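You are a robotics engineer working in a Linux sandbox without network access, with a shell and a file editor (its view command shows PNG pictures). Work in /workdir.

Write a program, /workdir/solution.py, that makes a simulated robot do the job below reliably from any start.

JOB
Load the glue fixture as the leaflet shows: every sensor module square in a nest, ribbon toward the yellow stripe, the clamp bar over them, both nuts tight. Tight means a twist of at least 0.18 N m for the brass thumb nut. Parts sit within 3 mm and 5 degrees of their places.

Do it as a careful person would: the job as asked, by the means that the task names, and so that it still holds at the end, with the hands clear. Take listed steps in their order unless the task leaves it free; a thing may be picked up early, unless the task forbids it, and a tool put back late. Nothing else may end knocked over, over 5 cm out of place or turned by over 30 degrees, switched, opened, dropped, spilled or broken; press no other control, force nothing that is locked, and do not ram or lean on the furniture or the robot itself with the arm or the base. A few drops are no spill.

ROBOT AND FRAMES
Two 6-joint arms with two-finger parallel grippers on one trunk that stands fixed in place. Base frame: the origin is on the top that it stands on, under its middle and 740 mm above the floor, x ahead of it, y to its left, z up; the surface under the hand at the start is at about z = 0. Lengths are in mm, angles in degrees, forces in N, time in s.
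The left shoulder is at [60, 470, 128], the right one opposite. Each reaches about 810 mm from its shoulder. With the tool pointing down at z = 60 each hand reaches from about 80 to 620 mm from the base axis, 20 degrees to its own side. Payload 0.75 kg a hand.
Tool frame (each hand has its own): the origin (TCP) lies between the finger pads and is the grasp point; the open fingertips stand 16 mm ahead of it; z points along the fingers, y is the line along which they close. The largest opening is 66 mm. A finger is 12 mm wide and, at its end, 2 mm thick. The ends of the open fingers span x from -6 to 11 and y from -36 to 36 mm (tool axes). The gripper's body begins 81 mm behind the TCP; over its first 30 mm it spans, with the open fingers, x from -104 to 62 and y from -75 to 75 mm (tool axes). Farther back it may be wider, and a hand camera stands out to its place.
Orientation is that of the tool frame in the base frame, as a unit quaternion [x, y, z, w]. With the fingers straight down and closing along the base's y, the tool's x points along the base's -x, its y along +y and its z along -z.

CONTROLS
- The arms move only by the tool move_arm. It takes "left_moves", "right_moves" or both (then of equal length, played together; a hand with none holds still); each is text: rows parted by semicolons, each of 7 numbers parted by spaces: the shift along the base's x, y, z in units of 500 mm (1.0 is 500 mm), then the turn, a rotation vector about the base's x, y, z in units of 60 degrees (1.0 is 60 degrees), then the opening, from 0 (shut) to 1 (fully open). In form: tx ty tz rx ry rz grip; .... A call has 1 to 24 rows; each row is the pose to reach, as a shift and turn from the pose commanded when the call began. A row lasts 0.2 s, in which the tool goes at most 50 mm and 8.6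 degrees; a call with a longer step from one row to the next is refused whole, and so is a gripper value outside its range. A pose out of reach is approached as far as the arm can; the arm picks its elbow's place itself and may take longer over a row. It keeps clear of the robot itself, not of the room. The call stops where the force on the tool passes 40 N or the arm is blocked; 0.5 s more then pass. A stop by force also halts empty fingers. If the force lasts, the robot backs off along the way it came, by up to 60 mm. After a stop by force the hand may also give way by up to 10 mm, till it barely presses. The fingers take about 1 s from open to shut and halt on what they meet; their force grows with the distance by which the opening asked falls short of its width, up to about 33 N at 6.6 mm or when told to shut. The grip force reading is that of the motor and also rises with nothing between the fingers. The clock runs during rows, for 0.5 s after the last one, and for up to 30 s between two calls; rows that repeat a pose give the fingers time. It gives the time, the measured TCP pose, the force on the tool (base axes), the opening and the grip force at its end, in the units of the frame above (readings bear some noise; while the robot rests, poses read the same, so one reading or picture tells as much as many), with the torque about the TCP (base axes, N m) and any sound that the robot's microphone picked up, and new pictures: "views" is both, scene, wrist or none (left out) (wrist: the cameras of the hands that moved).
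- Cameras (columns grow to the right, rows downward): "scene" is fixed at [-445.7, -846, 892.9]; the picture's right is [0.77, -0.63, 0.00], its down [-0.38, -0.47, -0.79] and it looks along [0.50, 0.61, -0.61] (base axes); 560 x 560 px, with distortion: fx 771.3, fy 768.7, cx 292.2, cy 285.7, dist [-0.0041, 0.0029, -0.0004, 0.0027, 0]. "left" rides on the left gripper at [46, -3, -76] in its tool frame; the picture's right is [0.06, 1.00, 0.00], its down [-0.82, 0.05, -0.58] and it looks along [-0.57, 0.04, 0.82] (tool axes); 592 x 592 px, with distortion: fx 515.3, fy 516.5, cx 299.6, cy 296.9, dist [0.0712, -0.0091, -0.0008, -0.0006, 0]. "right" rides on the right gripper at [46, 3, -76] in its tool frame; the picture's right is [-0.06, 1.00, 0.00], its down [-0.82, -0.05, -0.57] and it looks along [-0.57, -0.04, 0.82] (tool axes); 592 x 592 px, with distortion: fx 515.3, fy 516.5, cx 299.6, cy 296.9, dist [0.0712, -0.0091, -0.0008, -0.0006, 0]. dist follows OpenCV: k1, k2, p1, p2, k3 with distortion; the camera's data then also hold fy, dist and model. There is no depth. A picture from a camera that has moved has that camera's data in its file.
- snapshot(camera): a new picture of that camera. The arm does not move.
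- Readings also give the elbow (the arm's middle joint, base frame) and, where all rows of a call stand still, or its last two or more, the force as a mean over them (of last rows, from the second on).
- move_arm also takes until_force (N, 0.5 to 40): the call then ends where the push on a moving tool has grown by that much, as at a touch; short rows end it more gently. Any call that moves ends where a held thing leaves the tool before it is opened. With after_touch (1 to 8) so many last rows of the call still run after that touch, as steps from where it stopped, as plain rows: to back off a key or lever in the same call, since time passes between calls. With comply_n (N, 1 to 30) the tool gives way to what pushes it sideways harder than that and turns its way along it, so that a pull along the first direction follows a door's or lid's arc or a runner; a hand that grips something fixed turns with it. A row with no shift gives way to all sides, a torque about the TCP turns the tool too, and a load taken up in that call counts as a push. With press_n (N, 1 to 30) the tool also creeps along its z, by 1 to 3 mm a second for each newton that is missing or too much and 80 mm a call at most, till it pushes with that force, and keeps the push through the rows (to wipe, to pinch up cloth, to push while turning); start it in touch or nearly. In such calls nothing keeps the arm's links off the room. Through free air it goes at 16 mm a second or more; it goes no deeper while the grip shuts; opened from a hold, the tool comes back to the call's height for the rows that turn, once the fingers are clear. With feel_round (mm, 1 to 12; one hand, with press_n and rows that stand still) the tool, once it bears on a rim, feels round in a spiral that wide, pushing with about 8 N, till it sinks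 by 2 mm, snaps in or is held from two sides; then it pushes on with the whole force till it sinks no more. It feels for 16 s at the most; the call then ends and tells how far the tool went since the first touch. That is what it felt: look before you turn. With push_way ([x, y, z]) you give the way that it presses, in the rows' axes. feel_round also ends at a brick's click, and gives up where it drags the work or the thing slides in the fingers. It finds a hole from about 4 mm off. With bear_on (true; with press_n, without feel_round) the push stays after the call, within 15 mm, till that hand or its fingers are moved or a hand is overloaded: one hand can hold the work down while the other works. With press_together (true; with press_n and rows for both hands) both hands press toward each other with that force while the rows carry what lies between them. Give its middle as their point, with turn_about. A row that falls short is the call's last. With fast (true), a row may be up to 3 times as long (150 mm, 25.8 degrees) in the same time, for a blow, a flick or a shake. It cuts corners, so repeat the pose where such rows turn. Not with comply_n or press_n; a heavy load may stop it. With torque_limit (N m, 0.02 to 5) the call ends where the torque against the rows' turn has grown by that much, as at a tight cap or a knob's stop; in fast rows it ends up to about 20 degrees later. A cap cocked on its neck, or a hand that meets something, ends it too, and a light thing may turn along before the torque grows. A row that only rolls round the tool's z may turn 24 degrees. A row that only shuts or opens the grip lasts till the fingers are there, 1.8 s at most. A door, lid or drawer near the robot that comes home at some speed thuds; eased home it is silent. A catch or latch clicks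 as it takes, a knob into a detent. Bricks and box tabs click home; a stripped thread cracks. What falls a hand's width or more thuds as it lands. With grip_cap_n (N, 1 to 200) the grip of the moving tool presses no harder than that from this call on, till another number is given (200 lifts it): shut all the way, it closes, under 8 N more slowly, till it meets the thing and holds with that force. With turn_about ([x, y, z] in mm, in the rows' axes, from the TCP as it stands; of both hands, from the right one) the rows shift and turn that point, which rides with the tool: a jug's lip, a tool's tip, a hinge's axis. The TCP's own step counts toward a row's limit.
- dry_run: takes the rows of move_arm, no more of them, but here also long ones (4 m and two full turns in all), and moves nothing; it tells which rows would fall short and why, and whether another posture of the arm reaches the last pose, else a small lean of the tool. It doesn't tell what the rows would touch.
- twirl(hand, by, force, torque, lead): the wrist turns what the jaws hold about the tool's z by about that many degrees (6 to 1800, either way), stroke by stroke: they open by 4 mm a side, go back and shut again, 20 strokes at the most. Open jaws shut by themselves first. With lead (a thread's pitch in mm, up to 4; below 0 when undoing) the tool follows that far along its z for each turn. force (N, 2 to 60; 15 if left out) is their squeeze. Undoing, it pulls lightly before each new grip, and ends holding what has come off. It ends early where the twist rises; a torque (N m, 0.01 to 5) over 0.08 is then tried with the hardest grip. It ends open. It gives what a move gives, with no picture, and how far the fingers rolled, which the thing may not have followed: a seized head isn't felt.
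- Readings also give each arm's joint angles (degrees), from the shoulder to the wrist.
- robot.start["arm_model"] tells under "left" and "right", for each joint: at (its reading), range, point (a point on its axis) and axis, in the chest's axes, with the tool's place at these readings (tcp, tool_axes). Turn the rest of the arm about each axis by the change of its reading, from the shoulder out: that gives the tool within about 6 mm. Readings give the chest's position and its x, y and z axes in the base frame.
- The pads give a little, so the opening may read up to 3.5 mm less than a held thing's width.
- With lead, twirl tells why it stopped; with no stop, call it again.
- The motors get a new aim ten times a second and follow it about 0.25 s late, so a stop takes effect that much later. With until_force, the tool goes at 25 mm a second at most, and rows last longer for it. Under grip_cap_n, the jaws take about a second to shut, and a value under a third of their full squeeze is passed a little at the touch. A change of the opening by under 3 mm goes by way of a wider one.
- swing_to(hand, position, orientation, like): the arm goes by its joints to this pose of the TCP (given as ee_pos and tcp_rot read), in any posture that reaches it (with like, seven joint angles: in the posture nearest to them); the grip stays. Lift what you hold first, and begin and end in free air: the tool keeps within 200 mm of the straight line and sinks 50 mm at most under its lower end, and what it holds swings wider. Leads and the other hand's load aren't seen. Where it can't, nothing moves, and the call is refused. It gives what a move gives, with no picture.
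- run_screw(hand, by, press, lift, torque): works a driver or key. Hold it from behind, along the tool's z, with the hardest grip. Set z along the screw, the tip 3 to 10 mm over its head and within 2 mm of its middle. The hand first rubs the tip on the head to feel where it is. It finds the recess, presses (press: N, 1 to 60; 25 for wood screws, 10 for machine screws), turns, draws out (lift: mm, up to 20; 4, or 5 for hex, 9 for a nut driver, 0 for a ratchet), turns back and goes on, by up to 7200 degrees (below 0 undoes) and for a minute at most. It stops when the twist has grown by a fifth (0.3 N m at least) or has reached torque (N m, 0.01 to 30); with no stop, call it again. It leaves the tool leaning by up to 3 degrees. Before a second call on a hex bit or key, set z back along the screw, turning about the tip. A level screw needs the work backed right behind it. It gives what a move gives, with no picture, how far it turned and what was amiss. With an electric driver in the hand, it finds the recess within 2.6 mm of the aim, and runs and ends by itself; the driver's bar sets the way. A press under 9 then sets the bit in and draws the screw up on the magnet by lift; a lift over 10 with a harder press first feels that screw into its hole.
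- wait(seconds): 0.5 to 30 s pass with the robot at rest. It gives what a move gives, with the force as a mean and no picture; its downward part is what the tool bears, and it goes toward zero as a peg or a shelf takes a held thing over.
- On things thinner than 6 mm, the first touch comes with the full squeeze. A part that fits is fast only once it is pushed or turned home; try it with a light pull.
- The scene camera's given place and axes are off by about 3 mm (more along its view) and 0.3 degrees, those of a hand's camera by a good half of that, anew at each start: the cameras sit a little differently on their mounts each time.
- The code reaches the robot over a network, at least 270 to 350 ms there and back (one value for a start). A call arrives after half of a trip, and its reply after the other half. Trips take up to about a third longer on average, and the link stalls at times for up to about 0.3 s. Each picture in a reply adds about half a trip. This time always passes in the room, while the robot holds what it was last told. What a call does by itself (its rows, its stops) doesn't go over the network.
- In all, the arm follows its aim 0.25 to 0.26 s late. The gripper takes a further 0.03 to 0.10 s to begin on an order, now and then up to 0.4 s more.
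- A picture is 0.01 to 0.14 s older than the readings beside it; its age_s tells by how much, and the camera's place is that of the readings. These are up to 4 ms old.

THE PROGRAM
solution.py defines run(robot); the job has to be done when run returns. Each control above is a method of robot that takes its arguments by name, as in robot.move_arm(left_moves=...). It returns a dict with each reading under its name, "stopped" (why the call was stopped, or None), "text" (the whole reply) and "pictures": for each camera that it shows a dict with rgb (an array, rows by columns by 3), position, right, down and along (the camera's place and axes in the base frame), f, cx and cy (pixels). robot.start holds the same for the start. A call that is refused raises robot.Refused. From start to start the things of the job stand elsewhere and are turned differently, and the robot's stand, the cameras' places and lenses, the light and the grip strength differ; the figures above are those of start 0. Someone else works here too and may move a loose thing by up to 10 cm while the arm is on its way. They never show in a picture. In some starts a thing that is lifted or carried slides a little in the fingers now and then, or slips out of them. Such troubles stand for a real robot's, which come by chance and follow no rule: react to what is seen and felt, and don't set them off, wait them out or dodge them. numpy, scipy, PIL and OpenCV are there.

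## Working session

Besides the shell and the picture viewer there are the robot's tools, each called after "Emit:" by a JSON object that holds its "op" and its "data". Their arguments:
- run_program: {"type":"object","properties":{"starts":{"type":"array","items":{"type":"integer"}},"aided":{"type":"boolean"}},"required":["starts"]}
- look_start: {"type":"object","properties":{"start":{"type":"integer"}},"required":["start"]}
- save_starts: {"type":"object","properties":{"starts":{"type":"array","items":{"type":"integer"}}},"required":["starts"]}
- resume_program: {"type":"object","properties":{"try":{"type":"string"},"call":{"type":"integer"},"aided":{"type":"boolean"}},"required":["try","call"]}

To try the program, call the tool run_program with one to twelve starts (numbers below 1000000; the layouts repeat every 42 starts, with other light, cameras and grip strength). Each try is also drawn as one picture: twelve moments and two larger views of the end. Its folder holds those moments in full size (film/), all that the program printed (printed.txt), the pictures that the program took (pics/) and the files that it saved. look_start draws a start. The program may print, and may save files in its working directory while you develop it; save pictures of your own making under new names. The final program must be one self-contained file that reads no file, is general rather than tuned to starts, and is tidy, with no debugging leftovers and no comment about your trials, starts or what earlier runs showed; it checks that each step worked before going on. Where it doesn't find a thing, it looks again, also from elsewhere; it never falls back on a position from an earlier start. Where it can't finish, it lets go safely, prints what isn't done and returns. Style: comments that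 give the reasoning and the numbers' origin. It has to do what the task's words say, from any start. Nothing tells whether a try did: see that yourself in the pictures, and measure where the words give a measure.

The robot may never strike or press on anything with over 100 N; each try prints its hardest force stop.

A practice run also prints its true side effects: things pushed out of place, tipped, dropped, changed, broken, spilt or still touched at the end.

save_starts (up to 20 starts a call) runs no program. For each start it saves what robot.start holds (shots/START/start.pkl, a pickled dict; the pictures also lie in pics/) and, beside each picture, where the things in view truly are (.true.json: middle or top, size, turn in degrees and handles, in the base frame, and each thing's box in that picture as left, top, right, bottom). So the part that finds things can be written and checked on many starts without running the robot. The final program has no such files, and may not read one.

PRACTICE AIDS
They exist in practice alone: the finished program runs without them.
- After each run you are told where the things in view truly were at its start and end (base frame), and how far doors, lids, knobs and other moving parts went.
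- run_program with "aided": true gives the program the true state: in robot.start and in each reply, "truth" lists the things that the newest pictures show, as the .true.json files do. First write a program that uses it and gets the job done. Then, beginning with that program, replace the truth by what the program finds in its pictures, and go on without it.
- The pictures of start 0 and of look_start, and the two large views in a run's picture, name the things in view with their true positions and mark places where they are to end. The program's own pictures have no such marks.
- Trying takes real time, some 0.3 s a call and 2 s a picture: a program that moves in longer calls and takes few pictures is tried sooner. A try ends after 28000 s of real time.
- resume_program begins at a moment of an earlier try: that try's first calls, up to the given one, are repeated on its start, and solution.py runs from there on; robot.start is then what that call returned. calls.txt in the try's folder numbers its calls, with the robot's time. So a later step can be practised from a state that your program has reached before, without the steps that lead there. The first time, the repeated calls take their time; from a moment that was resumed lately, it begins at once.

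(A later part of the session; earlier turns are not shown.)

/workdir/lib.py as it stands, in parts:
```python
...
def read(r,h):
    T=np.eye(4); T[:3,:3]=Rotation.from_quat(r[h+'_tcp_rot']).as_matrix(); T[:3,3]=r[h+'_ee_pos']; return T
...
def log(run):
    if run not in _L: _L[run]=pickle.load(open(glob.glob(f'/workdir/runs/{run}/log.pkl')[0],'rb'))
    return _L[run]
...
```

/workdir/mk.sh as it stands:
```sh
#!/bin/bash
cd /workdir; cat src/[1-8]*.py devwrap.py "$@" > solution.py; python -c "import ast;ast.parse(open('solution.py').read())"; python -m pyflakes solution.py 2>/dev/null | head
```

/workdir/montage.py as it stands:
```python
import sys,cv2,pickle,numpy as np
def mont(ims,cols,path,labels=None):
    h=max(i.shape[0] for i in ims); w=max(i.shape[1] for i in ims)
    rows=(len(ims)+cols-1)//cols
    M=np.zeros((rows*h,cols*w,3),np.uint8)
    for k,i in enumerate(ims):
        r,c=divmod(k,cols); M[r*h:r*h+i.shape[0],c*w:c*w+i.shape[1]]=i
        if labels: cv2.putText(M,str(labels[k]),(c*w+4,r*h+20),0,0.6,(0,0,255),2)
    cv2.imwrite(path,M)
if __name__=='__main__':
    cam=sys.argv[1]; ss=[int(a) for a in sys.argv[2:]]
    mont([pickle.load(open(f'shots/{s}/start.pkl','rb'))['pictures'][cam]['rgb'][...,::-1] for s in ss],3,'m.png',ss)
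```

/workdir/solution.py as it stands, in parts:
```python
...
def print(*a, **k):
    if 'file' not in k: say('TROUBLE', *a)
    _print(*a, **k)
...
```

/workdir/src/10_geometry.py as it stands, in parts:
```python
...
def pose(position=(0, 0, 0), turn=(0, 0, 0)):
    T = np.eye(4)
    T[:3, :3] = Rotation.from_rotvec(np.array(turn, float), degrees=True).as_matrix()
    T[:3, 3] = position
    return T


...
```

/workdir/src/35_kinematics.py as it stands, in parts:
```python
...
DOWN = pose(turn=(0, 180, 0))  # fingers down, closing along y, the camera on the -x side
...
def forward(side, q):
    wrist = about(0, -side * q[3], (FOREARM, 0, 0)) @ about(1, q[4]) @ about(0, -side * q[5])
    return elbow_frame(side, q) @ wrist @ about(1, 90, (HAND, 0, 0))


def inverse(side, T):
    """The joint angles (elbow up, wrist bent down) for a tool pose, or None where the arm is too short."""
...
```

Emit:
{"op": "run_program", "data": {"starts": [1,9,22,30], "aided": true}}

```text
start 1: the program ran to its end; ended at 2135 s after 1118 calls; force stops 0; side effects: none; picture: runs/016_start1/film.png
truly, at the start (base frame, mm): sensor module middle [408.0, 351.0, 14.0], turned -130.0 degrees; sensor module middle [174.0, 166.0, 14.0], turned -152.0 degrees; sensor module middle [85.0, 283.0, 14.0], turned -159.0 degrees; sensor module middle [260.0, 6.0, 33.0], turned -82.0 degrees; clamp bar middle [322.0, -333.0, 4.0], turned -122.0 degrees; brass thumb nut middle [153.0, -69.0, 8.0], turned 136.0 degrees; brass thumb nut middle [352.0, -17.0, 8.0], turned -31.0 degrees; leaflet middle [532.0, 80.0, 133.0], turned -92.0 degrees; blue carrier tray middle [260.0, 335.0, 4.0], turned -90.0 degrees
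truly, at the end (base frame, mm): sensor module middle [260.0, 124.0, 30.0], turned 0.0 degrees; sensor module middle [260.0, 25.0, 30.0], turned 0.0 degrees; sensor module middle [261.0, 75.0, 30.0], turned 0.0 degrees; sensor module middle [260.0, -25.0, 30.0], turned 1.0 degrees; clamp bar middle [261.0, 49.0, 32.0], turned -90.0 degrees; brass thumb nut middle [153.0, -69.0, 8.0], turned 136.0 degrees; brass thumb nut middle [260.0, 168.0, 43.0], turned 16.0 degrees; blue carrier tray middle [260.0, 335.0, 4.0], turned -90.0 degrees; leaflet middle [532.0, 80.0, 133.0], turned -92.0 degrees
Trying anew: the clamp bar is not where it was
Trying anew: the fingers did not shut on the thumb nut as they should
Trying anew: the fingers did not shut on the thumb nut as they should
Trying anew: the left arm was stopped (stopped in row 22 (left hand): the held thing left the tool; the commanded pose is now the measured one)
Trying anew: the left arm was stopped (stopped in row 2 (left hand): the held thing left the tool; the commanded pose is now the measured one)
Trying anew: the fingers did not shut on the thumb nut as they should
Trying anew: the left arm was stopped (stopped in row 1 (left hand): the held thing left the tool; the commanded pose is now the measured one)
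Trying anew: the left arm was stopped (stopped in row 2 (left hand): the held thing left the tool; the commanded pose is now the measured one)
Trying anew: the left arm was stopped (stopped in row 1 (left hand): the held thing left the tool; the commanded pose is now the measured one)
Trying anew: the left arm was stopped (stopped in row 1 (left hand): the held thing left the tool; the commanded pose is now the measured one)
Trying anew: there is no room to grip the thumb nut that way
Trying anew: there is no room to grip the thumb nut that way
Trying anew: no hand can bring the thumb nut
Trying anew: no hand can bring the thumb nut
Trying anew: no hand can bring the thumb nut
Traceback (most recent call last):
  File "solution.py", line 1736, in run
    try: dev_main(Spy(robot))
         ~~~~~~~~^^^^^^^^^^^^
  File "solution.py", line 1731, in dev_main
    for kind in SLOTS: job.complete(kind)
                       ~~~~~~~~~~~~^^^^^^
  File "solution.py", line 1628, in complete
    raise Trouble(f"a {kind.name} is not in its place")
<run_path>.Trouble: a thumb nut is not in its place

start 9: the program ran to its end; ended at 2756 s after 1179 calls; force stops 1, the hardest at 44 N; side effects: none; picture: runs/016_start9/film.png
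truly, at the start (base frame, mm): sensor module middle [90.0, 61.0, 14.0], turned 62.0 degrees; sensor module middle [305.0, 5.0, 14.0], turned 71.0 degrees; sensor module middle [292.0, -152.0, 14.0], turned 47.0 degrees; sensor module middle [210.0, -99.0, 33.0], turned -82.0 degrees; clamp bar middle [284.0, -415.0, 4.0], turned -86.0 degrees; brass thumb nut middle [218.0, -393.0, 8.0], turned 174.0 degrees; brass thumb nut middle [87.0, -187.0, 8.0], turned 112.0 degrees; blue carrier tray middle [210.0, 185.0, 4.0], turned -90.0 degrees
truly, at the end (base frame, mm): sensor module middle [210.0, -25.0, 30.0], turned 0.0 degrees; sensor module middle [210.0, -75.0, 30.0], turned 0.0 degrees; sensor module middle [211.0, -174.0, 30.0], turned 0.0 degrees; sensor module middle [210.0, -125.0, 30.0], turned 0.0 degrees; clamp bar middle [210.0, -101.0, 32.0], turned -90.0 degrees; brass thumb nut middle [209.0, 14.0, 58.0], turned 53.0 degrees; brass thumb nut middle [210.0, 18.0, 43.0], turned -1.0 degrees; blue carrier tray middle [210.0, 185.0, 4.0], turned -90.0 degrees
Trying anew: the sensor module does not go in
Trying anew: the right arm was stopped (stopped in row 2 (right hand): the held thing left the tool; the commanded pose is now the measured one)
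Trying anew: the thumb nut is not where it was
Trying anew: the right arm was stopped (stopped in row 4 (right hand): the force on the tool passed its limit at 44 N (the readings are from after the stop); the commanded pose is now the measured one)
Trying anew: the thumb nut is not seated
Trying anew: the thumb nut is not where it was
Trying anew: a thumb nut is nowhere to be seen
Trying anew: a thumb nut is nowhere to be seen
Trying anew: a thumb nut is nowhere to be seen
Trying anew: a thumb nut is nowhere to be seen
Trying anew: a thumb nut is nowhere to be seen
Trying anew: a thumb nut is nowhere to be seen
Trying anew: a thumb nut is nowhere to be seen
Trying anew: a thumb nut is nowhere to be seen
Trying anew: a thumb nut is nowhere to be seen
Traceback (most recent call last):
  File "solution.py", line 1736, in run
    try: dev_main(Spy(robot))
         ~~~~~~~~^^^^^^^^^^^^
  File "solution.py", line 1731, in dev_main
    for kind in SLOTS: job.complete(kind)
                       ~~~~~~~~~~~~^^^^^^
  File "solution.py", line 1628, in complete
    raise Trouble(f"a {kind.name} is not in its place")
<run_path>.Trouble: a thumb nut is not in its place

start 22: the program ran to its end; ended at 607 s after 293 calls; force stops 0; side effects: none; picture: runs/016_start22/film.png
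truly, at the start (base frame, mm): sensor module middle [-3.0, 345.0, 14.0], turned -110.0 degrees; sensor module middle [73.0, 51.0, 14.0], turned -123.0 degrees; sensor module middle [304.0, 53.0, 14.0], turned 43.0 degrees; sensor module middle [210.0, -15.0, 33.0], turned -86.0 degrees; clamp bar middle [139.0, -212.0, 4.0], turned 24.0 degrees; brass thumb nut middle [329.0, -16.0, 8.0], turned 126.0 degrees; brass thumb nut middle [363.0, -312.0, 8.0], turned -108.0 degrees; leaflet middle [523.0, 52.0, 133.0], turned -100.0 degrees; blue carrier tray middle [210.0, 285.0, 4.0], turned -90.0 degrees
truly, at the end (base frame, mm): sensor module middle [-3.0, 345.0, 14.0], turned -110.0 degrees; sensor module middle [210.0, 24.0, 30.0], turned 0.0 degrees; sensor module middle [210.0, -24.0, 30.0], turned 0.0 degrees; sensor module middle [209.0, -75.0, 30.0], turned 0.0 degrees; clamp bar middle [139.0, -212.0, 4.0], turned 24.0 degrees; brass thumb nut middle [329.0, -16.0, 8.0], turned 126.0 degrees; brass thumb nut middle [363.0, -312.0, 8.0], turned -108.0 degrees; blue carrier tray middle [210.0, 285.0, 4.0], turned -90.0 degrees
Trying anew: the left arm was stopped (stopped in row 5 (left hand): the arm was blocked (arm near the robot's body); the commanded pose is now the measured one)
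Trying anew: the left arm was stopped (out of reach)
Trying anew: the left arm was stopped (out of reach)
Trying anew: the left arm was stopped (out of reach)
Trying anew: the left arm was stopped (out of reach)
Trying anew: the left arm was stopped (out of reach)
Trying anew: the left arm was stopped (out of reach)
Trying anew: the left arm was stopped (out of reach)
Trying anew: the left arm was stopped (out of reach)
Trying anew: the left arm was stopped (out of reach)
Trying anew: the left arm was stopped (out of reach)
Trying anew: the left arm was stopped (out of reach)
Trying anew: the left arm was stopped (out of reach)
Trying anew: the left arm was stopped (out of reach)
Trying anew: the left arm was stopped (out of reach)
Trying anew: the left arm was stopped (out of reach)
Trying anew: the left arm was stopped (out of reach)
Traceback (most recent call last):
  File "solution.py", line 1736, in run
    try: dev_main(Spy(robot))
         ~~~~~~~~^^^^^^^^^^^^
  File "solution.py", line 1731, in dev_main
    for kind in SLOTS: job.complete(kind)
                       ~~~~~~~~~~~~^^^^^^
  File "solution.py", line 1628, in complete
    raise Trouble(f"a {kind.name} is not in its place")
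<run_path>.Trouble: a sensor module is not in its place

start 30: the program ran to its end; ended at 760 s after 367 calls; force stops 0; side effects: none; picture: runs/016_start30/film.png
truly, at the start (base frame, mm): sensor module middle [327.0, 210.0, 14.0], turned -57.0 degrees; sensor module middle [389.0, -14.0, 14.0], turned 68.0 degrees; sensor module middle [327.0, -215.0, 14.0], turned -106.0 degrees; sensor module middle [260.0, -84.0, 33.0], turned -80.0 degrees; clamp bar middle [163.0, -355.0, 4.0], turned -174.0 degrees; brass thumb nut middle [338.0, -8.0, 8.0], turned 147.0 degrees; leaflet middle [563.0, -79.0, 133.0], turned -88.0 degrees; blue carrier tray middle [379.0, 268.0, 4.0], turned -77.0 degrees
truly, at the end (base frame, mm): sensor module middle [260.0, 25.0, 30.0], turned 1.0 degrees; sensor module middle [260.0, -25.0, 30.0], turned 0.0 degrees; sensor module middle [261.0, -124.0, 30.0], turned 0.0 degrees; sensor module middle [260.0, -76.0, 30.0], turned 0.0 degrees; clamp bar middle [163.0, -355.0, 4.0], turned -174.0 degrees; brass thumb nut middle [338.0, -8.0, 8.0], turned 147.0 degrees; blue carrier tray middle [379.0, 268.0, 4.0], turned -77.0 degrees
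Trying anew: the sensor module does not go in
Trying anew: the right arm was stopped (out of reach)
Trying anew: the right arm was stopped (out of reach)
Trying anew: the right arm was stopped (out of reach)
Trying anew: the right arm was stopped (out of reach)
Trying anew: the right arm was stopped (out of reach)
Trying anew: the right arm was stopped (out of reach)
Trying anew: the right arm was stopped (out of reach)
Trying anew: the right arm was stopped (out of reach)
Trying anew: the right arm was stopped (out of reach)
Trying anew: the right arm was stopped (out of reach)
Trying anew: the right arm was stopped (out of reach)
Traceback (most recent call last):
  File "solution.py", line 1736, in run
    try: dev_main(Spy(robot))
         ~~~~~~~~^^^^^^^^^^^^
  File "solution.py", line 1731, in dev_main
    for kind in SLOTS: job.complete(kind)
                       ~~~~~~~~~~~~^^^^^^
  File "solution.py", line 1628, in complete
    raise Trouble(f"a {kind.name} is not in its place")
<run_path>.Trouble: a clamp bar is not in its place
```

```bash
cd /workdir; cat > show.sh <<'E'
#!/bin/bash
# show.sh RUN FROM TO [exclude-regex]: log lines between two call numbers
awk -v a=$2 -v b=$3 '{n=substr($1,2)+0} n>=a && n<=b' runs/$1/dev.txt | grep -v "${4:-XXXX}" | sed -E 's/ +/ /g; s/\[ /[/g; s/ \]/]/g; s/sensor module/mod/; s/thumb nut/nut/; s/clamp bar/bar/; s/; the commanded pose is now the measured one//' | cut -c1-${W:-150}
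E
chmod +x show.sh; grep -h "PROBE" runs/016_start{1,9}/dev.txt | cut -c1-90 | head -24;  grep "TROUBLE\|PICK\|SCREW\|ASIDE\|THREAD" runs/016_start1/dev.txt | cut -c1-100 | tail -n +5 | head -24
```

```text
[560 1253s] PROBE true [  0.  118.   35.5] yaw 21 tilt 0
[566 1260s] PROBE 0 twist -124.9 M 0.06 lag -0.2 true [  0.  118.   35.5] yaw 21 tilt 0
[571 1266s] PROBE 1 twist -123.7 M 0.06 lag 0.1 true [  0.  118.   35.5] yaw 22 tilt 0
[576 1272s] PROBE 2 twist -122.3 M 0.05 lag 0.3 true [  0.  118.   35.5] yaw 22 tilt 0
[581 1277s] PROBE 3 twist -120.9 M -0.00 lag 0.3 true [  0.  118.   35.5] yaw 22 tilt 0
[586 1283s] PROBE 4 twist -119.7 M -0.08 lag 0.6 true [  0.  118.   35.5] yaw 22 tilt 0
[591 1288s] PROBE 5 twist -118.7 M -0.16 lag 1.1 true [  0.  118.   35.5] yaw 21 tilt 0
[596 1294s] PROBE 6 twist -117.0 M -0.16 lag 1.0 true [  0.  118.   35.5] yaw 21 tilt 0
[601 1300s] PROBE 7 twist -116.1 M -0.22 lag 1.6 true [  0.  118.   35.5] yaw 21 tilt 0
[606 1305s] PROBE 8 twist -114.2 M -0.26 lag 1.3 true [  0.  118.   35.5] yaw 21 tilt 0
[611 1311s] PROBE 9 twist -112.8 M -0.18 lag 1.3 true [  0.  118.   35.5] yaw 21 tilt 0
[616 1316s] PROBE 10 twist -111.3 M -0.19 lag 1.3 true [  0.  118.   35.5] yaw 21 tilt 0
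[727 1555s] PROBE true [  0.  118.   35.5] yaw 26 tilt 0
[733 1562s] PROBE 0 twist -124.7 M -0.09 lag 1.7 true [  0.  118.   35.5] yaw 26 tilt 0
[738 1568s] PROBE 1 twist -122.2 M 0.06 lag 0.7 true [  0.  118.   35.5] yaw 26 tilt 0
[743 1573s] PROBE 2 twist -120.6 M 0.05 lag 0.5 true [  0.  118.   35.5] yaw 27 tilt 0
[748 1579s] PROBE 3 twist -119.7 M -0.05 lag 0.9 true [  0.  118.   35.5] yaw 27 tilt 0
[753 1584s] PROBE 4 twist -118.3 M -0.04 lag 1.1 true [  0.  118.   35.5] yaw 27 tilt 0
[758 1590s] PROBE 5 twist -116.3 M 0.04 lag 0.6 true [  0.  118.   35.5] yaw 27 tilt 0
[763 1596s] PROBE 6 twist -115.2 M -0.04 lag 1.0 true [  0.  118.   35.5] yaw 27 tilt 0
[768 1601s] PROBE 7 twist -114.6 M -0.18 lag 1.9 true [  0.  118.   35.5] yaw 27 tilt 0
[773 1607s] PROBE 8 twist -112.8 M -0.19 lag 1.8 true [  0.  118.   35.5] yaw 26 tilt 0
[778 1612s] PROBE 9 twist -111.5 M -0.17 lag 1.8 true [  0.  118.   35.5] yaw 26 tilt 0
[783 1618s] PROBE 10 twist -109.5 M -0.13 lag 1.4 true [  0.  118.   35.5] yaw 26 tilt 0
[187 425s] PICK right clamp bar [ 322.6 -339.9   -2.5   -1.3   -0.1  -32.8] lean -12 width 45.8
[190 433s] TROUBLE Trying anew: the clamp bar is not where it was
[190 433s] PICK right clamp bar [ 372.5 -280.8   -2.4   -0.5    0.4  -32.8] lean -12 width 45.8
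[226 504s] PICK left thumb nut [355.5 -16.1  -6.   -0.5  -0.1  -0. ] lean 0 width 25.5
[243 542s] SCREW [  0. 118.  36.   0.   0.  90.]
[263 584s]   THREAD True [ -0.1 117.6  42.9]
[364 830s] TROUBLE Trying anew: the fingers did not shut on the thumb nut as they should
[383 871s]   THREAD True [ -0.8 118.   37.1]
[429 980s] TROUBLE Trying anew: the fingers did not shut on the thumb nut as they should
[450 1026s]   THREAD True [ -2.2 117.6  38.4]
[473 1081s] TROUBLE Trying anew: the left arm was stopped (stopped in row 22 (left hand): the held t
[494 1123s]   THREAD True [ -0.3 119.1  37.1]
[617 1319s] TROUBLE Trying anew: the left arm was stopped (stopped in row 2 (left hand): the held th
[638 1363s]   THREAD True [ -1.5 115.9  38. ]
[683 1468s] TROUBLE Trying anew: the fingers did not shut on the thumb nut as they should
[702 1511s]   THREAD True [ -0.5 118.7  37.9]
[789 1625s] TROUBLE Trying anew: the left arm was stopped (stopped in row 1 (left hand): the held th
[810 1667s]   THREAD True [ -0.3 120.   37.8]
[889 1773s] TROUBLE Trying anew: the left arm was stopped (stopped in row 2 (left hand): the held th
[907 1812s]   THREAD True [ -0.5 118.6  38.2]
[1004 1957s] TROUBLE Trying anew: the left arm was stopped (stopped in row 1 (left hand): the held t
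[1025 2002s]   THREAD True [ -0.8 118.4  37.8]
[1112 2118s] TROUBLE Trying anew: the left arm was stopped (stopped in row 1 (left hand): the held t
[1116 2127s] TROUBLE Trying anew: there is no room to grip the thumb nut that way
```

```bash
cd /workdir && W=140 ./show.sh 016_start1 283 364 "nudge\|fixture\|opening 38"; W=140 ./show.sh 016_start1 450 473 "nudge\|fixture\|opening 38"; ./show.sh 016_start1 545 560 "nudge\|opening 38"; ./show.sh 016_start1 616 617
```

```text
[283 631s] roll 320 0.1 False twist 159.4 M -0.06 tips [-0.3 117.7 40.8] tilt 0.9 w 25.4 lag [-0.5 1.1 0.5] F [-1.2, 2.5, 0.1]
[286 638s] roll -320 False twist -159.7 M -0.01 tips [-0.8 117.1 40.5] tilt 0.9 w 37.5 lag [0.3 1.2 -0.5] F [-0.8, 2.1, -0.9]
[292 647s] opening 0 -> 25.1
[293 655s] roll 320 0.1 False twist 160.2 M -0.01 tips [-0. 117.9 40.4] tilt 1.0 w 24.7 lag [-0.2 0.7 0.1] F [3.7, -5.3, 0.0]
[296 662s] roll -320 False twist -159.7 M -0.04 tips [-1.5 117.7 40.] tilt 0.9 w 37.6 lag [0.3 1.1 -0.3] F [2.1, -3.5, -0.4]
[302 672s] opening 0 -> 25.0
[303 678s] roll 320 0.1 False twist 159.2 M -0.06 tips [-0.8 118.2 39.9] tilt 1.1 w 24.9 lag [-0.4 0.9 0.5] F [-2.0, 1.4, -0.4]
[306 685s] roll -320 False twist -159.8 M -0.04 tips [-1.4 118.4 39.5] tilt 1.0 w 37.3 lag [0.3 1. -0.6] F [-1.0, 1.3, -1.6]
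[310 691s] opening 0 -> 25.4
[311 698s] roll 320 0.1 False twist 159.6 M 0.03 tips [0.6 117.3 38.9] tilt 1.8 w 24.4 lag [-0.4 0.9 0.4] F [1.9, -2.8, -0.7]
[314 705s] roll -320 False twist -160.2 M -0.01 tips [1.7 117.1 39.1] tilt 2.1 w 37.1 lag [0.2 1.1 -0.2] F [0.5, -0.8, -0.1]
[320 716s] opening 0 -> 25.4
[321 722s] roll 320 0.1 False twist 160.2 M -0.05 tips [-0.9 118.3 39.1] tilt 1.4 w 25.4 lag [-0.4 1. 0.1] F [1.4, -1.3, 0.2]
[324 729s] roll -320 False twist -159.5 M -0.06 tips [-1.7 118.4 38.9] tilt 1.3 w 37.3 lag [0.3 1.1 -0.3] F [-0.4, -0.1, -1.9]
[325 731s] slow [0.8 0.1 -0.6 0.1 -0.1 -0.3]
[331 741s] opening 0 -> 25.3
[332 745s] move_arm stopped: stopped in row 11 (left hand): the torque grew by the amount asked
[332 745s] roll 320 0.1 True twist 5.9 M 0.16 tips [-0.9 118.7 41.4] tilt 1.7 w 25.0 lag [0. 0. -0.] F [0.8, -3.0, 2.1]
[335 750s] roll -165 False twist -160.8 M 0.01 tips [-2.6 120. 41.4] tilt 0.8 w 37.8 lag [0.2 1.6 1.1] F [-2.8, 4.7, -0.4]
[341 761s] opening 0 -> 24.9
[342 771s] roll 55 0.3 False twist -109.3 M -0.35 tips [-4.9 112.3 41.9] tilt 1.1 w 22.6 lag [1.1 0.6 3.2] F [-2.5, -3.0, 2.3]
[345 775s] roll -53 False twist -158.9 M -0.02 tips [-5.5 110.8 41.9] tilt 1.2 w 37.7 lag [0.3 1.6 0.5] F [-3.1, 4.5, 0.0]
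[351 788s] opening 0 -> 25.3
[352 791s] move_arm stopped: stopped in row 6 (left hand): the torque grew by the amount asked
[352 791s] roll 320 0.1 True twist -63.0 M -0.04 tips [-17.3 117.2 41.4] tilt 3.6 w 3.8 lag [-0. 0. -0.] F [-4.7, 6.8, 1.3]
[355 796s] roll -97 False twist -158.3 M 0.50 tips [-19. 101.2 44.1] tilt 4.0 w 37.6 lag [-1.5 -0.7 -4.3] F [2.7, -13.3, -9.0]
[356 798s] slow [-2.9 1.7 0.6 -0.8 -0.2 -2.7]
[364 830s] opening 0 -> 39.5
[364 830s] TROUBLE Trying anew: the fingers did not shut on the nut as they should
[450 1026s] pushed [0.2 0.2 5.8 -0.1 -0.3 -0.7]
[450 1026s] THREAD True [-2.2 117.6 38.4]
[452 1029s] opening 36 -> 36.6
[453 1032s] roll -254 False twist -159.2 M -0.01 tips [-2.6 117.8 38.6] tilt 3.4 w 36.6 lag [1.3 1. 0.7] F [0.8, -0.6, 0.5]
[454 1035s] slow [-0.3 0.8 -3. -0.5 -0.4 -0.3]
[460 1044s] opening 0 -> 25.1
[461 1048s] move_arm stopped: stopped in row 6 (left hand): the torque grew by the amount asked
[461 1048s] roll 320 0.1 True twist -61.0 M -0.08 tips [-14.8 117.9 44.4] tilt 7.2 w 12.0 lag [0. -0. 0.] F [-4.5, 4.2, 2.4]
[464 1052s] roll -99 False twist -159.9 M 0.08 tips [-19.9 103.7 50.7] tilt 6.4 w 37.2 lag [-1.2 -0.6 -2.8] F [-2.3, -5.6, 9.1]
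[465 1055s] slow [-1.3 -1.2 -9.3 -0.7 -0.1 -2.2]
[472 1074s] opening 0 -> 24.9
[473 1081s] move_arm stopped: stopped in row 22 (left hand): the held thing left the tool
[473 1081s] TROUBLE Trying anew: the left arm was stopped (stopped in row 22 (left hand): the held thing left the tool)
[545 1225s] opening 0 -> 24.9
[546 1227s] move_arm stopped: stopped in row 6 (left hand): the torque grew by the amount asked
[546 1227s] roll 320 0.1 True twist -92.4 M 0.02 tips [-6.1 115.1 42.2] tilt 8.2 w 24.6 lag [0. 0. 0.] F [-2.7, -0.8, 0.1]
[549 1231s] roll -67 False twist -160.3 M -0.02 tips [-1.1 119.7 43.3] tilt 9.1 w 37.1 lag [-0.6 0.7 0.9] F [-3.2, 4.8, -1.7]
[550 1233s] slow [1. -1.2 3.3 -1. -0.5 -0.1]
[556 1244s] opening 0 -> 24.4
[557 1251s] move_arm stopped: stopped in row 16 (left hand): the torque grew by the amount asked
[557 1251s] roll 55 0.3 True twist -126.4 M 0.01 tips [-4.2 112. 37.] tilt 8.4 w 22.9 lag [-0. 0. 0.] F [-0.3, 0.7, 2.8]
[560 1253s] PROBE true [0. 118. 35.5] yaw 21 tilt 0
[616 1316s] PROBE 10 twist -111.3 M -0.19 lag 1.3 true [0. 118. 35.5] yaw 21 tilt 0
[617 1319s] move_arm stopped: stopped in row 2 (left hand): the held thing left the tool
[617 1319s] TROUBLE Trying anew: the left arm was stopped (stopped in row 2 (left hand): the held thing left the tool)
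```

```bash
cd /workdir && python - <<'E'
from lib import *
F=DOWN
for n,h,rows,t,q,p,st,f in log('016_start1')['calls']:
    if n>331: break
    if h=='left':
        F=pose(turn=rows[-1,3:6]*60)@F
        if st: F=forward(1,np.delete(q,2))
src=''.join(open(f).read() for f in ('src/10_geometry.py','src/35_kinematics.py'))
open('solution.py','w').write(src+'''
F=np.array(%r)
def run(robot):
    global F
    def tell(tag,r,pic=True):
        global F
        q=np.delete(r['left_joint angles'],2); T=forward(1,q)
        if r['stopped']: F=T
        nut=''
        if pic: nut=[(x['centre'][2],x['yaw']) for x in robot.snapshot(camera='left')['truth'] if 'nut' in x['name'] and x['centre'][2]>30]
        Fq=T.copy(); Fq[:3,:3]=F[:3,:3]
        print(tag,'%%.1f'%%r['time_s'],'tw %%.1f lag %%.1f M %%.2f'%%(-q[5],q[5]-inverse(1,Fq)[5],np.array(r['left_moment'])@T[:3,2]),r['left_ee_pos'],r['left_width'],r['left_grasp_force'],nut,(r['stopped'] or '')[:40])
    def roll(turns,g,**k):
        global F
        r=robot.move_arm(left_moves=';'.join('0 0 0 %%.5f %%.5f %%.5f %%.3f'%%(*(F[:3,2]*t/60),g) for t in turns),**k)
        F=pose(turn=F[:3,2]*turns[-1])@F
        return r
    tell('shut',roll([0],0,grip_cap_n=200))
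    tell('seat',roll(np.arange(1,25)*10,0,torque_limit=0.08))
    for rep in range(3):
        roll([0],.56); tell('back',roll([-10,-20],.56)); tell('shut',roll([0],0),False)
        for k in range(7): tell('step',roll([3],0))
'''%F.tolist())
E
```

```text
(no output)
```

Emit:
{"op": "resume_program", "data": {"try": "016_start1", "call": 331, "aided": true}}

```text
start 1: the program ran to its end; ended at 780 s after 58 calls; force stops 0; side effects: gf nut is still touched; picture: runs/017_start1/film.png
truly, at the start (base frame, mm): sensor module middle [408.0, 351.0, 14.0], turned -130.0 degrees; sensor module middle [174.0, 166.0, 14.0], turned -152.0 degrees; sensor module middle [85.0, 283.0, 14.0], turned -159.0 degrees; sensor module middle [260.0, 6.0, 33.0], turned -82.0 degrees; clamp bar middle [322.0, -333.0, 4.0], turned -122.0 degrees; brass thumb nut middle [153.0, -69.0, 8.0], turned 136.0 degrees; brass thumb nut middle [352.0, -17.0, 8.0], turned -31.0 degrees; leaflet middle [532.0, 80.0, 133.0], turned -92.0 degrees; blue carrier tray middle [260.0, 335.0, 4.0], turned -90.0 degrees
truly, at the end (base frame, mm): sensor module middle [261.0, 124.0, 30.0], turned 0.0 degrees; sensor module middle [260.0, 25.0, 30.0], turned 0.0 degrees; sensor module middle [259.0, 76.0, 30.0], turned 0.0 degrees; sensor module middle [260.0, -25.0, 30.0], turned 1.0 degrees; clamp bar middle [259.0, 49.0, 32.0], turned -90.0 degrees; brass thumb nut middle [153.0, -69.0, 8.0], turned 136.0 degrees; brass thumb nut middle [260.0, 168.0, 43.0], turned 32.0 degrees; blue carrier tray middle [260.0, 335.0, 4.0], turned -90.0 degrees; leaflet middle [532.0, 80.0, 133.0], turned -92.0 degrees
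shut 729.7 tw -160.0 lag 0.1 M 0.03 [258.5, 173.1, 58.6] 24.5 23.4 [(44.0, -173.0)] 
seat 735.8 tw -25.6 lag -0.0 M 0.10 [257.0, 175.0, 57.9] 24.6 22.8 [(43.0, 50.0)] stopped in row 14 (left hand): the torqu
back 738.7 tw -46.6 lag 1.1 M 0.01 [257.4, 175.3, 57.8] 37.4 0.0 [(43.0, 50.0)] 
shut 740.4 tw -47.1 lag 1.5 M -0.05 [257.2, 174.6, 57.8] 25.0 23.7  
step 741.4 tw -44.8 lag 2.1 M -0.11 [257.2, 174.7, 57.9] 25.0 24.0 [(43.0, 48.0)] 
step 742.9 tw -41.8 lag 2.2 M -0.10 [257.3, 174.7, 57.9] 25.0 24.1 [(43.0, 45.0)] 
step 744.4 tw -39.1 lag 2.4 M -0.18 [257.3, 174.7, 57.9] 25.0 24.1 [(43.0, 42.0)] 
step 746.0 tw -35.8 lag 2.2 M -0.12 [257.3, 174.8, 57.9] 25.0 23.5 [(43.0, 42.0)] 
step 747.5 tw -32.3 lag 1.7 M -0.10 [257.4, 174.8, 57.9] 25.0 24.5 [(43.0, 42.0)] 
step 749.0 tw -28.8 lag 1.2 M -0.04 [257.3, 175.0, 57.9] 24.4 23.9 [(43.0, 42.0)] 
step 750.5 tw -26.1 lag 1.6 M -0.06 [257.3, 175.0, 57.9] 24.3 23.9 [(43.0, 42.0)] 
back 753.5 tw -45.3 lag 0.8 M -0.01 [257.7, 175.5, 57.7] 37.3 0.1 [(43.0, 42.0)] 
shut 755.4 tw -46.1 lag 1.5 M -0.06 [257.4, 174.5, 57.8] 24.4 24.5  
step 756.4 tw -44.4 lag 2.7 M -0.18 [257.4, 174.5, 57.8] 24.4 23.9 [(43.0, 40.0)] 
step 757.8 tw -41.4 lag 2.8 M -0.21 [257.5, 174.5, 57.8] 24.4 23.9 [(43.0, 37.0)] 
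step 759.3 tw -38.6 lag 2.9 M -0.28 [257.2, 174.6, 57.9] 24.4 23.6 [(43.0, 36.0)] 
step 760.8 tw -35.2 lag 2.6 M -0.22 [256.8, 174.9, 57.9] 24.7 23.6 [(43.0, 35.0)] 
step 762.3 tw -32.1 lag 2.4 M -0.24 [256.4, 175.1, 57.9] 24.7 24.3 [(43.0, 35.0)] 
step 763.8 tw -28.3 lag 1.6 M -0.17 [255.7, 175.8, 58.1] 24.5 23.8 [(43.0, 35.0)] 
step 765.3 tw -25.7 lag 2.0 M -0.17 [255.3, 176.2, 58.0] 24.1 23.7 [(43.0, 34.0)] 
back 768.1 tw -44.4 lag 0.7 M -0.01 [256.2, 175.2, 57.9] 37.2 0.1 [(43.0, 34.0)] 
shut 770.0 tw -44.7 lag 1.0 M -0.09 [256.5, 174.8, 58.0] 24.5 23.9  
step 771.0 tw -43.4 lag 2.7 M -0.17 [256.5, 174.8, 58.0] 24.5 24.5 [(43.0, 34.0)] 
step 772.5 tw -40.1 lag 2.4 M -0.26 [256.5, 174.8, 58.0] 24.6 23.8 [(43.0, 34.0)] 
step 774.0 tw -37.9 lag 3.2 M -0.30 [256.2, 174.9, 58.0] 24.6 24.0 [(43.0, 33.0)] 
step 775.4 tw -34.4 lag 2.7 M -0.28 [255.7, 175.1, 58.0] 24.6 23.7 [(43.0, 33.0)] 
step 776.9 tw -31.0 lag 2.2 M -0.25 [255.7, 175.5, 58.0] 24.7 23.6 [(43.0, 32.0)] 
step 778.4 tw -27.4 lag 1.7 M -0.15 [255.4, 176.0, 57.8] 24.5 23.9 [(43.0, 32.0)] 
step 779.9 tw -24.6 lag 1.8 M -0.21 [254.9, 176.3, 57.7] 24.1 23.7 [(43.0, 32.0)]
```

```bash
cd /workdir && ./mk.sh && wc -l src/*.py devwrap.py && cat src/10_geometry.py src/20_shapes.py src/25_models.py
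```

```text
  111 src/10_geometry.py
   83 src/20_shapes.py
   93 src/25_models.py
  157 src/30_fitting.py
   63 src/35_kinematics.py
  181 src/40_arm.py
  174 src/45_views.py
  187 src/50_scene.py
  173 src/60_planning.py
  254 src/70_handling.py
  152 src/80_job.py
  111 devwrap.py
 1739 total
import copy
import functools

import cv2
import numpy as np
from scipy.optimize import minimize
from scipy.spatial import ConvexHull
from scipy.spatial.transform import Rotation

# ---------------------------------------------------------------- poses
# A pose is a 4x4 matrix; lengths are in mm, angles in degrees.


def pose(position=(0, 0, 0), turn=(0, 0, 0)):
    T = np.eye(4)
    T[:3, :3] = Rotation.from_rotvec(np.array(turn, float), degrees=True).as_matrix()
    T[:3, 3] = position
    return T


def flat(x, y, z=0.0, yaw=0.0):
    return pose((x, y, z), (0, 0, yaw))


def moved(T, x=0.0, y=0.0, z=0.0):
    return pose((x, y, z)) @ T


def inv(T):
    return np.linalg.inv(T)


def apply(T, points):
    return np.asarray(points, float) @ T[:3, :3].T + T[:3, 3]


def turn_of(T):
    return Rotation.from_matrix(T[:3, :3]).as_rotvec(degrees=True)


def yaw_of(T):
    return np.degrees(np.arctan2(T[1, 0], T[0, 0]))


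def tilt_of(T):
    return np.degrees(np.arccos(np.clip(T[2, 2], -1, 1)))


def wrap(angle):
    return (angle + 180) % 360 - 180


def norm(v):
    return float(np.linalg.norm(v))


def unit(v):
    return v / (np.linalg.norm(v, axis=-1, keepdims=True) + 1e-12)


# ---------------------------------------------------------------- pictures


class Picture:
    """One picture with its lens; `pose` is the camera's place as the robot gives it."""

    def __init__(self, data):
        self.rgb = np.asarray(data["rgb"])
        self.image = cv2.GaussianBlur(self.rgb.astype(np.float32), (0, 0), 0.7)
        self.palette = LOG_COLOUR
        self.height, self.width = self.rgb.shape[:2]
        self.f = float(data["f"])
        self.K = np.array([[self.f, 0, data["cx"]], [0, data.get("fy", self.f), data["cy"]], [0, 0, 1]])
        self.dist = np.array(data.get("dist", np.zeros(5)), float)
        u, _, v = np.linalg.svd(np.array([data["right"], data["down"], data["along"]], float).T)
        self.pose = np.eye(4)
        self.pose[:3, :3] = u @ v
        self.pose[:3, 3] = data["position"]

    def project(self, points):
        """Pixels of points in the camera's frame; points far outside the view stay far outside."""
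        z = np.maximum(points[..., 2], 1e-3)
        x, y = points[..., 0] / z, points[..., 1] / z
        r = np.minimum(x * x + y * y, 1.5)
        k1, k2, p1, p2, k3 = self.dist
        g = 1 + r * (k1 + r * (k2 + r * k3))
        xc, yc = np.clip(x, -1, 1), np.clip(y, -1, 1)
        u = x * g + 2 * p1 * xc * yc + p2 * (r + 2 * xc * xc)
        v = y * g + p1 * (r + 2 * yc * yc) + 2 * p2 * xc * yc
        return np.stack([self.K[0, 0] * u + self.K[0, 2], self.K[1, 1] * v + self.K[1, 2]], -1)

    def rays(self, pixels):
        pixels = np.ascontiguousarray(pixels, float).reshape(-1, 1, 2)
        n = cv2.undistortPoints(pixels, self.K, self.dist).reshape(-1, 2)
        return unit(np.c_[n, np.ones(len(n))])

    def inside(self, pixels, margin=2):
        u, v = pixels[..., 0], pixels[..., 1]
        return (u >= margin) & (v >= margin) & (u <= self.width - 1 - margin) & (v <= self.height - 1 - margin)

    def sample(self, pixels, image=None):
        """Colours at a 2-D array of pixel places."""
        pixels = np.clip(pixels, -5, 5000).astype(np.float32)
        return cv2.remap(self.image if image is None else image, pixels[..., 0], pixels[..., 1],
                         cv2.INTER_LINEAR, borderMode=cv2.BORDER_REPLICATE)

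    def on_plane(self, pixels, z, camera=None):
        """Where the rays of these pixels meet the level plane at height z."""
        camera = self.pose if camera is None else camera
        rays = self.rays(pixels) @ camera[:3, :3].T
        return camera[:3, 3] + rays * ((z - camera[2, 3]) / np.minimum(rays[:, 2], -1e-3))[:, None]


# ---------------------------------------------------------------- shapes
# Colours under neutral light. Only the ratios between them are used, so brightness and colour cast drop out.
COLOURS = {
    "table": (92, 122, 106), "steel": (160, 160, 160), "steel side": (105, 105, 105), "mat": (52, 52, 54),
    "rim": (180, 130, 48), "stripe": (190, 162, 36), "housing": (165, 160, 155), "board": (32, 80, 52),
    "chip": (48, 48, 48), "lens": (52, 50, 44), "plug": (45, 105, 185), "ribbon": (120, 105, 55),
    "brass": (140, 108, 40), "bar": (56, 56, 62), "bar side": (34, 36, 38), "finger": (34, 36, 35),
    "tray": (60, 90, 135), "paper": (200, 195, 180),
}
MATERIAL = {name: k for k, name in enumerate(COLOURS)}
LOG_COLOUR = np.log(np.array(list(COLOURS.values()), float))


def box(x0, x1, y0, y1, z0, z1):
    return [(x, y, z) for x in (x0, x1) for y in (y0, y1) for z in (z0, z1)]


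def lathe(x, y, profile, sides=20):
    """A convex round body about an upright axis; the profile lists (radius, height)."""
    a = np.arange(sides) * 2 * np.pi / sides
    grow = 2 / (1 + np.cos(np.pi / sides))  # so the polygon has the circle's mean radius
    return [(x + grow * r * c, y + grow * r * s, z) for r, z in profile for c, s in zip(np.cos(a), np.sin(a))]


class Shape:
    """A thing as a union of convex pieces, each of one material, given as (material, corner points)."""

    def __init__(self, pieces):
        planes, edges, spheres = [], [], []
        for k, (_, points) in enumerate(pieces):
            points = np.array(points, float)
            hull = ConvexHull(points)
            faces = hull.equations
            planes.append(np.unique(faces.round(6) + 0.0, axis=0))
            for i, others in enumerate(hull.neighbors):
                for corner, j in enumerate(others):
                    if i < j and faces[i, :3] @ faces[j, :3] < 0.9999:
                        a, b = points[np.delete(hull.simplices[i], corner)]
                        edges.append(np.r_[a, b, faces[i], faces[j], k])
            middle = (points.min(0) + points.max(0)) / 2
            spheres.append(np.r_[middle, np.linalg.norm(points - middle, axis=1).max()])
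        self.planes, self.edges, self.spheres = planes, np.array(edges), np.array(spheres)
        self.material = np.array([MATERIAL[name] for name, _ in pieces])
        self.corners = np.vstack([points for _, points in pieces])

    def cast(self, T, rays):
        """For rays from the camera (T: the thing's pose there): the distance to the first piece met, and that piece."""
        eye, rays = inv(T)[:3, 3], rays @ T[:3, :3]
        depth, piece = np.full(len(rays), np.inf), np.full(len(rays), -1)
        offset = self.spheres[:, :3] - eye
        near = (offset ** 2).sum(1)[:, None] - (offset @ rays.T) ** 2 < self.spheres[:, 3:] ** 2
        for k in np.flatnonzero(near.any(1)):
            ids = np.flatnonzero(near[k])
            planes = self.planes[k]
            slope = planes[:, :3] @ rays[ids].T
            slope[np.abs(slope) < 1e-9] = 1e-9
            reach = -(planes[:, :3] @ eye + planes[:, 3])[:, None] / slope
            enter = np.where(slope < 0, reach, -np.inf).max(0)
            hit = (enter < np.where(slope > 0, reach, np.inf).min(0)) & (enter > 0) & (enter < depth[ids])
            depth[ids[hit]], piece[ids[hit]] = enter[hit], k
        return depth, piece

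    def gap(self, T, balls, limit):
        """The least distance, up to `limit`, between the shape at pose T and balls given as (x, y, z, radius)."""
        centres, radii = apply(inv(T), balls[:, :3]), balls[:, 3]
        rough = np.linalg.norm(centres[:, None] - self.spheres[:, :3], axis=2) - self.spheres[:, 3] - radii[:, None]
        for k in np.flatnonzero(rough.min(0) < limit):
            planes = self.planes[k]
            outside = (centres @ planes[:, :3].T + planes[:, 3]).max(1) - radii
            limit = min(limit, np.maximum(outside, rough[:, k]).min())
        return limit


def cast(things, rays):
    """Distance and material along each ray in a list of (shape, pose in the camera); the table lies behind all."""
    depth, material = np.full(len(rays), np.inf), np.full(len(rays), MATERIAL["table"])
    for shape, T in things:
        d, piece = shape.cast(T, rays)
        nearer = d < depth
        depth[nearer], material[nearer] = d[nearer], shape.material[piece[nearer]]
    return depth, material


# The dimensions below were measured from camera pictures of the parts, to about 0.2 mm.
# Fixture frame: origin under the plate's middle, x toward the yellow stripe, y along the row of nests.
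NEST_YS, NEST_FLOOR, RIM_TOP = (75, 25, -25, -75), 16.0, 20.3
STUD_YS, COLLAR_TOP, STUD_TOP = (118, -118), 28.0, 44.0
BAR_THICK, NUT_WIDTH = 8.0, 25.5


def fixture_shape():
    pieces = [("steel side", box(-47.4, 47.4, -137.3, 137.3, 0, 11.3)),
              ("steel", box(-47.4, 47.4, -137.3, 137.3, 11.3, 12.1)),
              ("mat", box(-24.85, 24.85, -99.85, 99.85, 12.1, NEST_FLOOR)),
              ("stripe", box(29.1, 44.9, -99.85, 99.85, 12.1, 12.3))]
    # A rim's section (outward, up): a low wall with a flared lead-in.
    section = [(0, NEST_FLOOR), (0, 18.7), (1.9, RIM_TOP), (2.87, 19.45), (2, NEST_FLOOR)]
    for y in NEST_YS:
        for s in (-1, 1):
            pieces.append(("rim", [(s * (17.8 + o), y + e * 14.4, z) for o, z in section for e in (-1, 1)]))
            pieces.append(("rim", [(e * 20.5, y + s * (11.8 + o), z) for o, z in section for e in (-1, 1)]))
    for y in STUD_YS:
        pieces += [("steel side", lathe(0, y, [(7.9, 12.1), (7.9, COLLAR_TOP - 0.6)])),
                   ("steel", lathe(0, y, [(7.9, COLLAR_TOP - 0.6), (7.3, COLLAR_TOP)])),
                   ("steel", lathe(0, y, [(3, COLLAR_TOP), (3, STUD_TOP - 0.7), (2.3, STUD_TOP)], 12))]
    return Shape(pieces)


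def module_shape():
    """Origin under the middle, x toward the ribbon: a seated module has the fixture's axes."""
    def ring(a, b, z):
        return [(i * x, j * y, z) for x, y in ((a, b - 0.6), (a - 0.6, b)) for i in (-1, 1) for j in (-1, 1)]
    return Shape([("board", box(-16.9, 16.9, -10.9, 10.9, 0, 2.9)),
                  ("housing", ring(16.25, 10.15, 2.9) + ring(16.25, 10.15, 10.8) + ring(15.75, 9.65, 11.3)),
                  ("board", box(-15.2, -5.6, -9, -0.75, 11.3, 11.6)),
                  ("housing", lathe(3.5, 0, [(8.1, 11.3), (8.1, 16.4)])),
                  ("lens", lathe(3.5, 0, [(7.3, 16.4), (5, 17.5)])),
                  ("lens", lathe(3.5, 0, [(5, 17.5), (5, 25.6)])),
                  ("chip", box(12.35, 15.9, -1, 6.8, 11.3, 12.3)),
                  ("plug", box(13.35, 14.9, 0.4, 5.5, 12.3, 13.5)),
                  ("ribbon", [(x + t, y, z) for x, z in ((13, 13.5), (10, 27)) for t in (0, 0.5) for y in (1, 4.6)])])


def bar_shape():
    """Origin under the middle, x toward the yellow edge: the fitted bar has the fixture's axes."""
    ys = [-129.8] + [y + s * 9.8 for y in NEST_YS[::-1] for s in (-1, 1)] + [129.8]
    pieces = [("stripe", box(18.2, 22.9, -100, 100, BAR_THICK, BAR_THICK + 0.1))]
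    for material, z0, z1 in (("bar side", 0, BAR_THICK - 0.3), ("bar", BAR_THICK - 0.3, BAR_THICK)):
        pieces += [(material, box(-22.9, -5.9, -129.8, 129.8, z0, z1)),
                   (material, box(17.1, 22.9, -129.8, 129.8, z0, z1))]
        pieces += [(material, box(-5.9, 17.1, a, b, z0, z1)) for a, b in zip(ys[::2], ys[1::2])]
    pieces += [("bar side", lathe(0, y, [(3.6, BAR_THICK), (3.6, BAR_THICK + 0.05)], 12)) for y in STUD_YS]
    return Shape(pieces)


def nut_shape():
    """Origin under the boss that the knurled disc stands on."""
    return Shape([("brass", lathe(0, 0, [(7, 0), (7, 5)], 12)),
                  ("brass", lathe(0, 0, [(12, 5), (12.75, 5.7), (12.75, 14.3), (12, 15)], 24))])


def leaflet_shape():
    """An A3 card that leans back by 27 degrees; origin under the middle of its lower edge, x toward its back."""
    return Shape([("paper", [(x, y, z) for x, z in ((0, 0), (135, 265), (193, 0)) for y in (-210, 210)])])


def stand_shape():
    """The robot's own trunk (foot, block and backward leaning pole) and the bases of its arms, in the base frame."""
    pieces = [lathe(0, 0, [(48, 0), (48, 45)], 12), lathe(0, 0, [(34, 45), (34, 105)], 12),
              lathe(0, 0, [(24, 105)], 12) + lathe(-135, 0, [(24, 500)], 12)]
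    for y in (470, -470):
        pieces += [lathe(60, y, [(105, 0), (105, 18)], 12), lathe(60, y, [(72, 18), (56, 80), (56, 150)], 12)]
    return Shape([("finger", points) for points in pieces])


TIP_Z, TIP_X = 15.7, 3.5  # the middle of the fingertips' edge, in the tool's frame


def finger_shape(opening):
    section = [(8.5, 0, TIP_Z), (-1.5, 0, TIP_Z), (8.5, 1.6, TIP_Z), (-1.5, 1.6, TIP_Z),
               (-24.8, 6.3, -50), (22, 6.3, -50), (23, 25, -50), (-24.8, 25, -50)]
    return Shape([("finger", [(x, s * (opening / 2 + y), z) for x, y, z in section]) for s in (-1, 1)])


@functools.lru_cache(64)
def hand_balls(opening):
    """The hand as balls (x, y, z, radius) in the tool's frame: points on the fingers, closest near their tips."""
    balls = [(TIP_X - 5 * t + a * (5 + 18.5 * t), s * (opening / 2 + y), TIP_Z - 65.7 * t, 0)
             for t in np.linspace(0, 1, 11) ** 1.7 for y in (6.3 * t, 1.6 + 23.4 * t)
             for a in np.linspace(-1, 1, 5) for s in (-1, 1)]
    for s in (-1, 1):  # the fingers' carriages and their rail
        balls += [(0, s * (opening / 2 + 20), -76, 26), (0, s * 24, -105, 36), (0, s * 20, -145, 34)]
    # The housing that stands out on one side, the camera on the other, and the wrist.
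    return np.array(balls + [(-80, 0, -110, 32), (-50, 0, -115, 28), (46, 0, -88, 18), (0, 0, -200, 42)])
```

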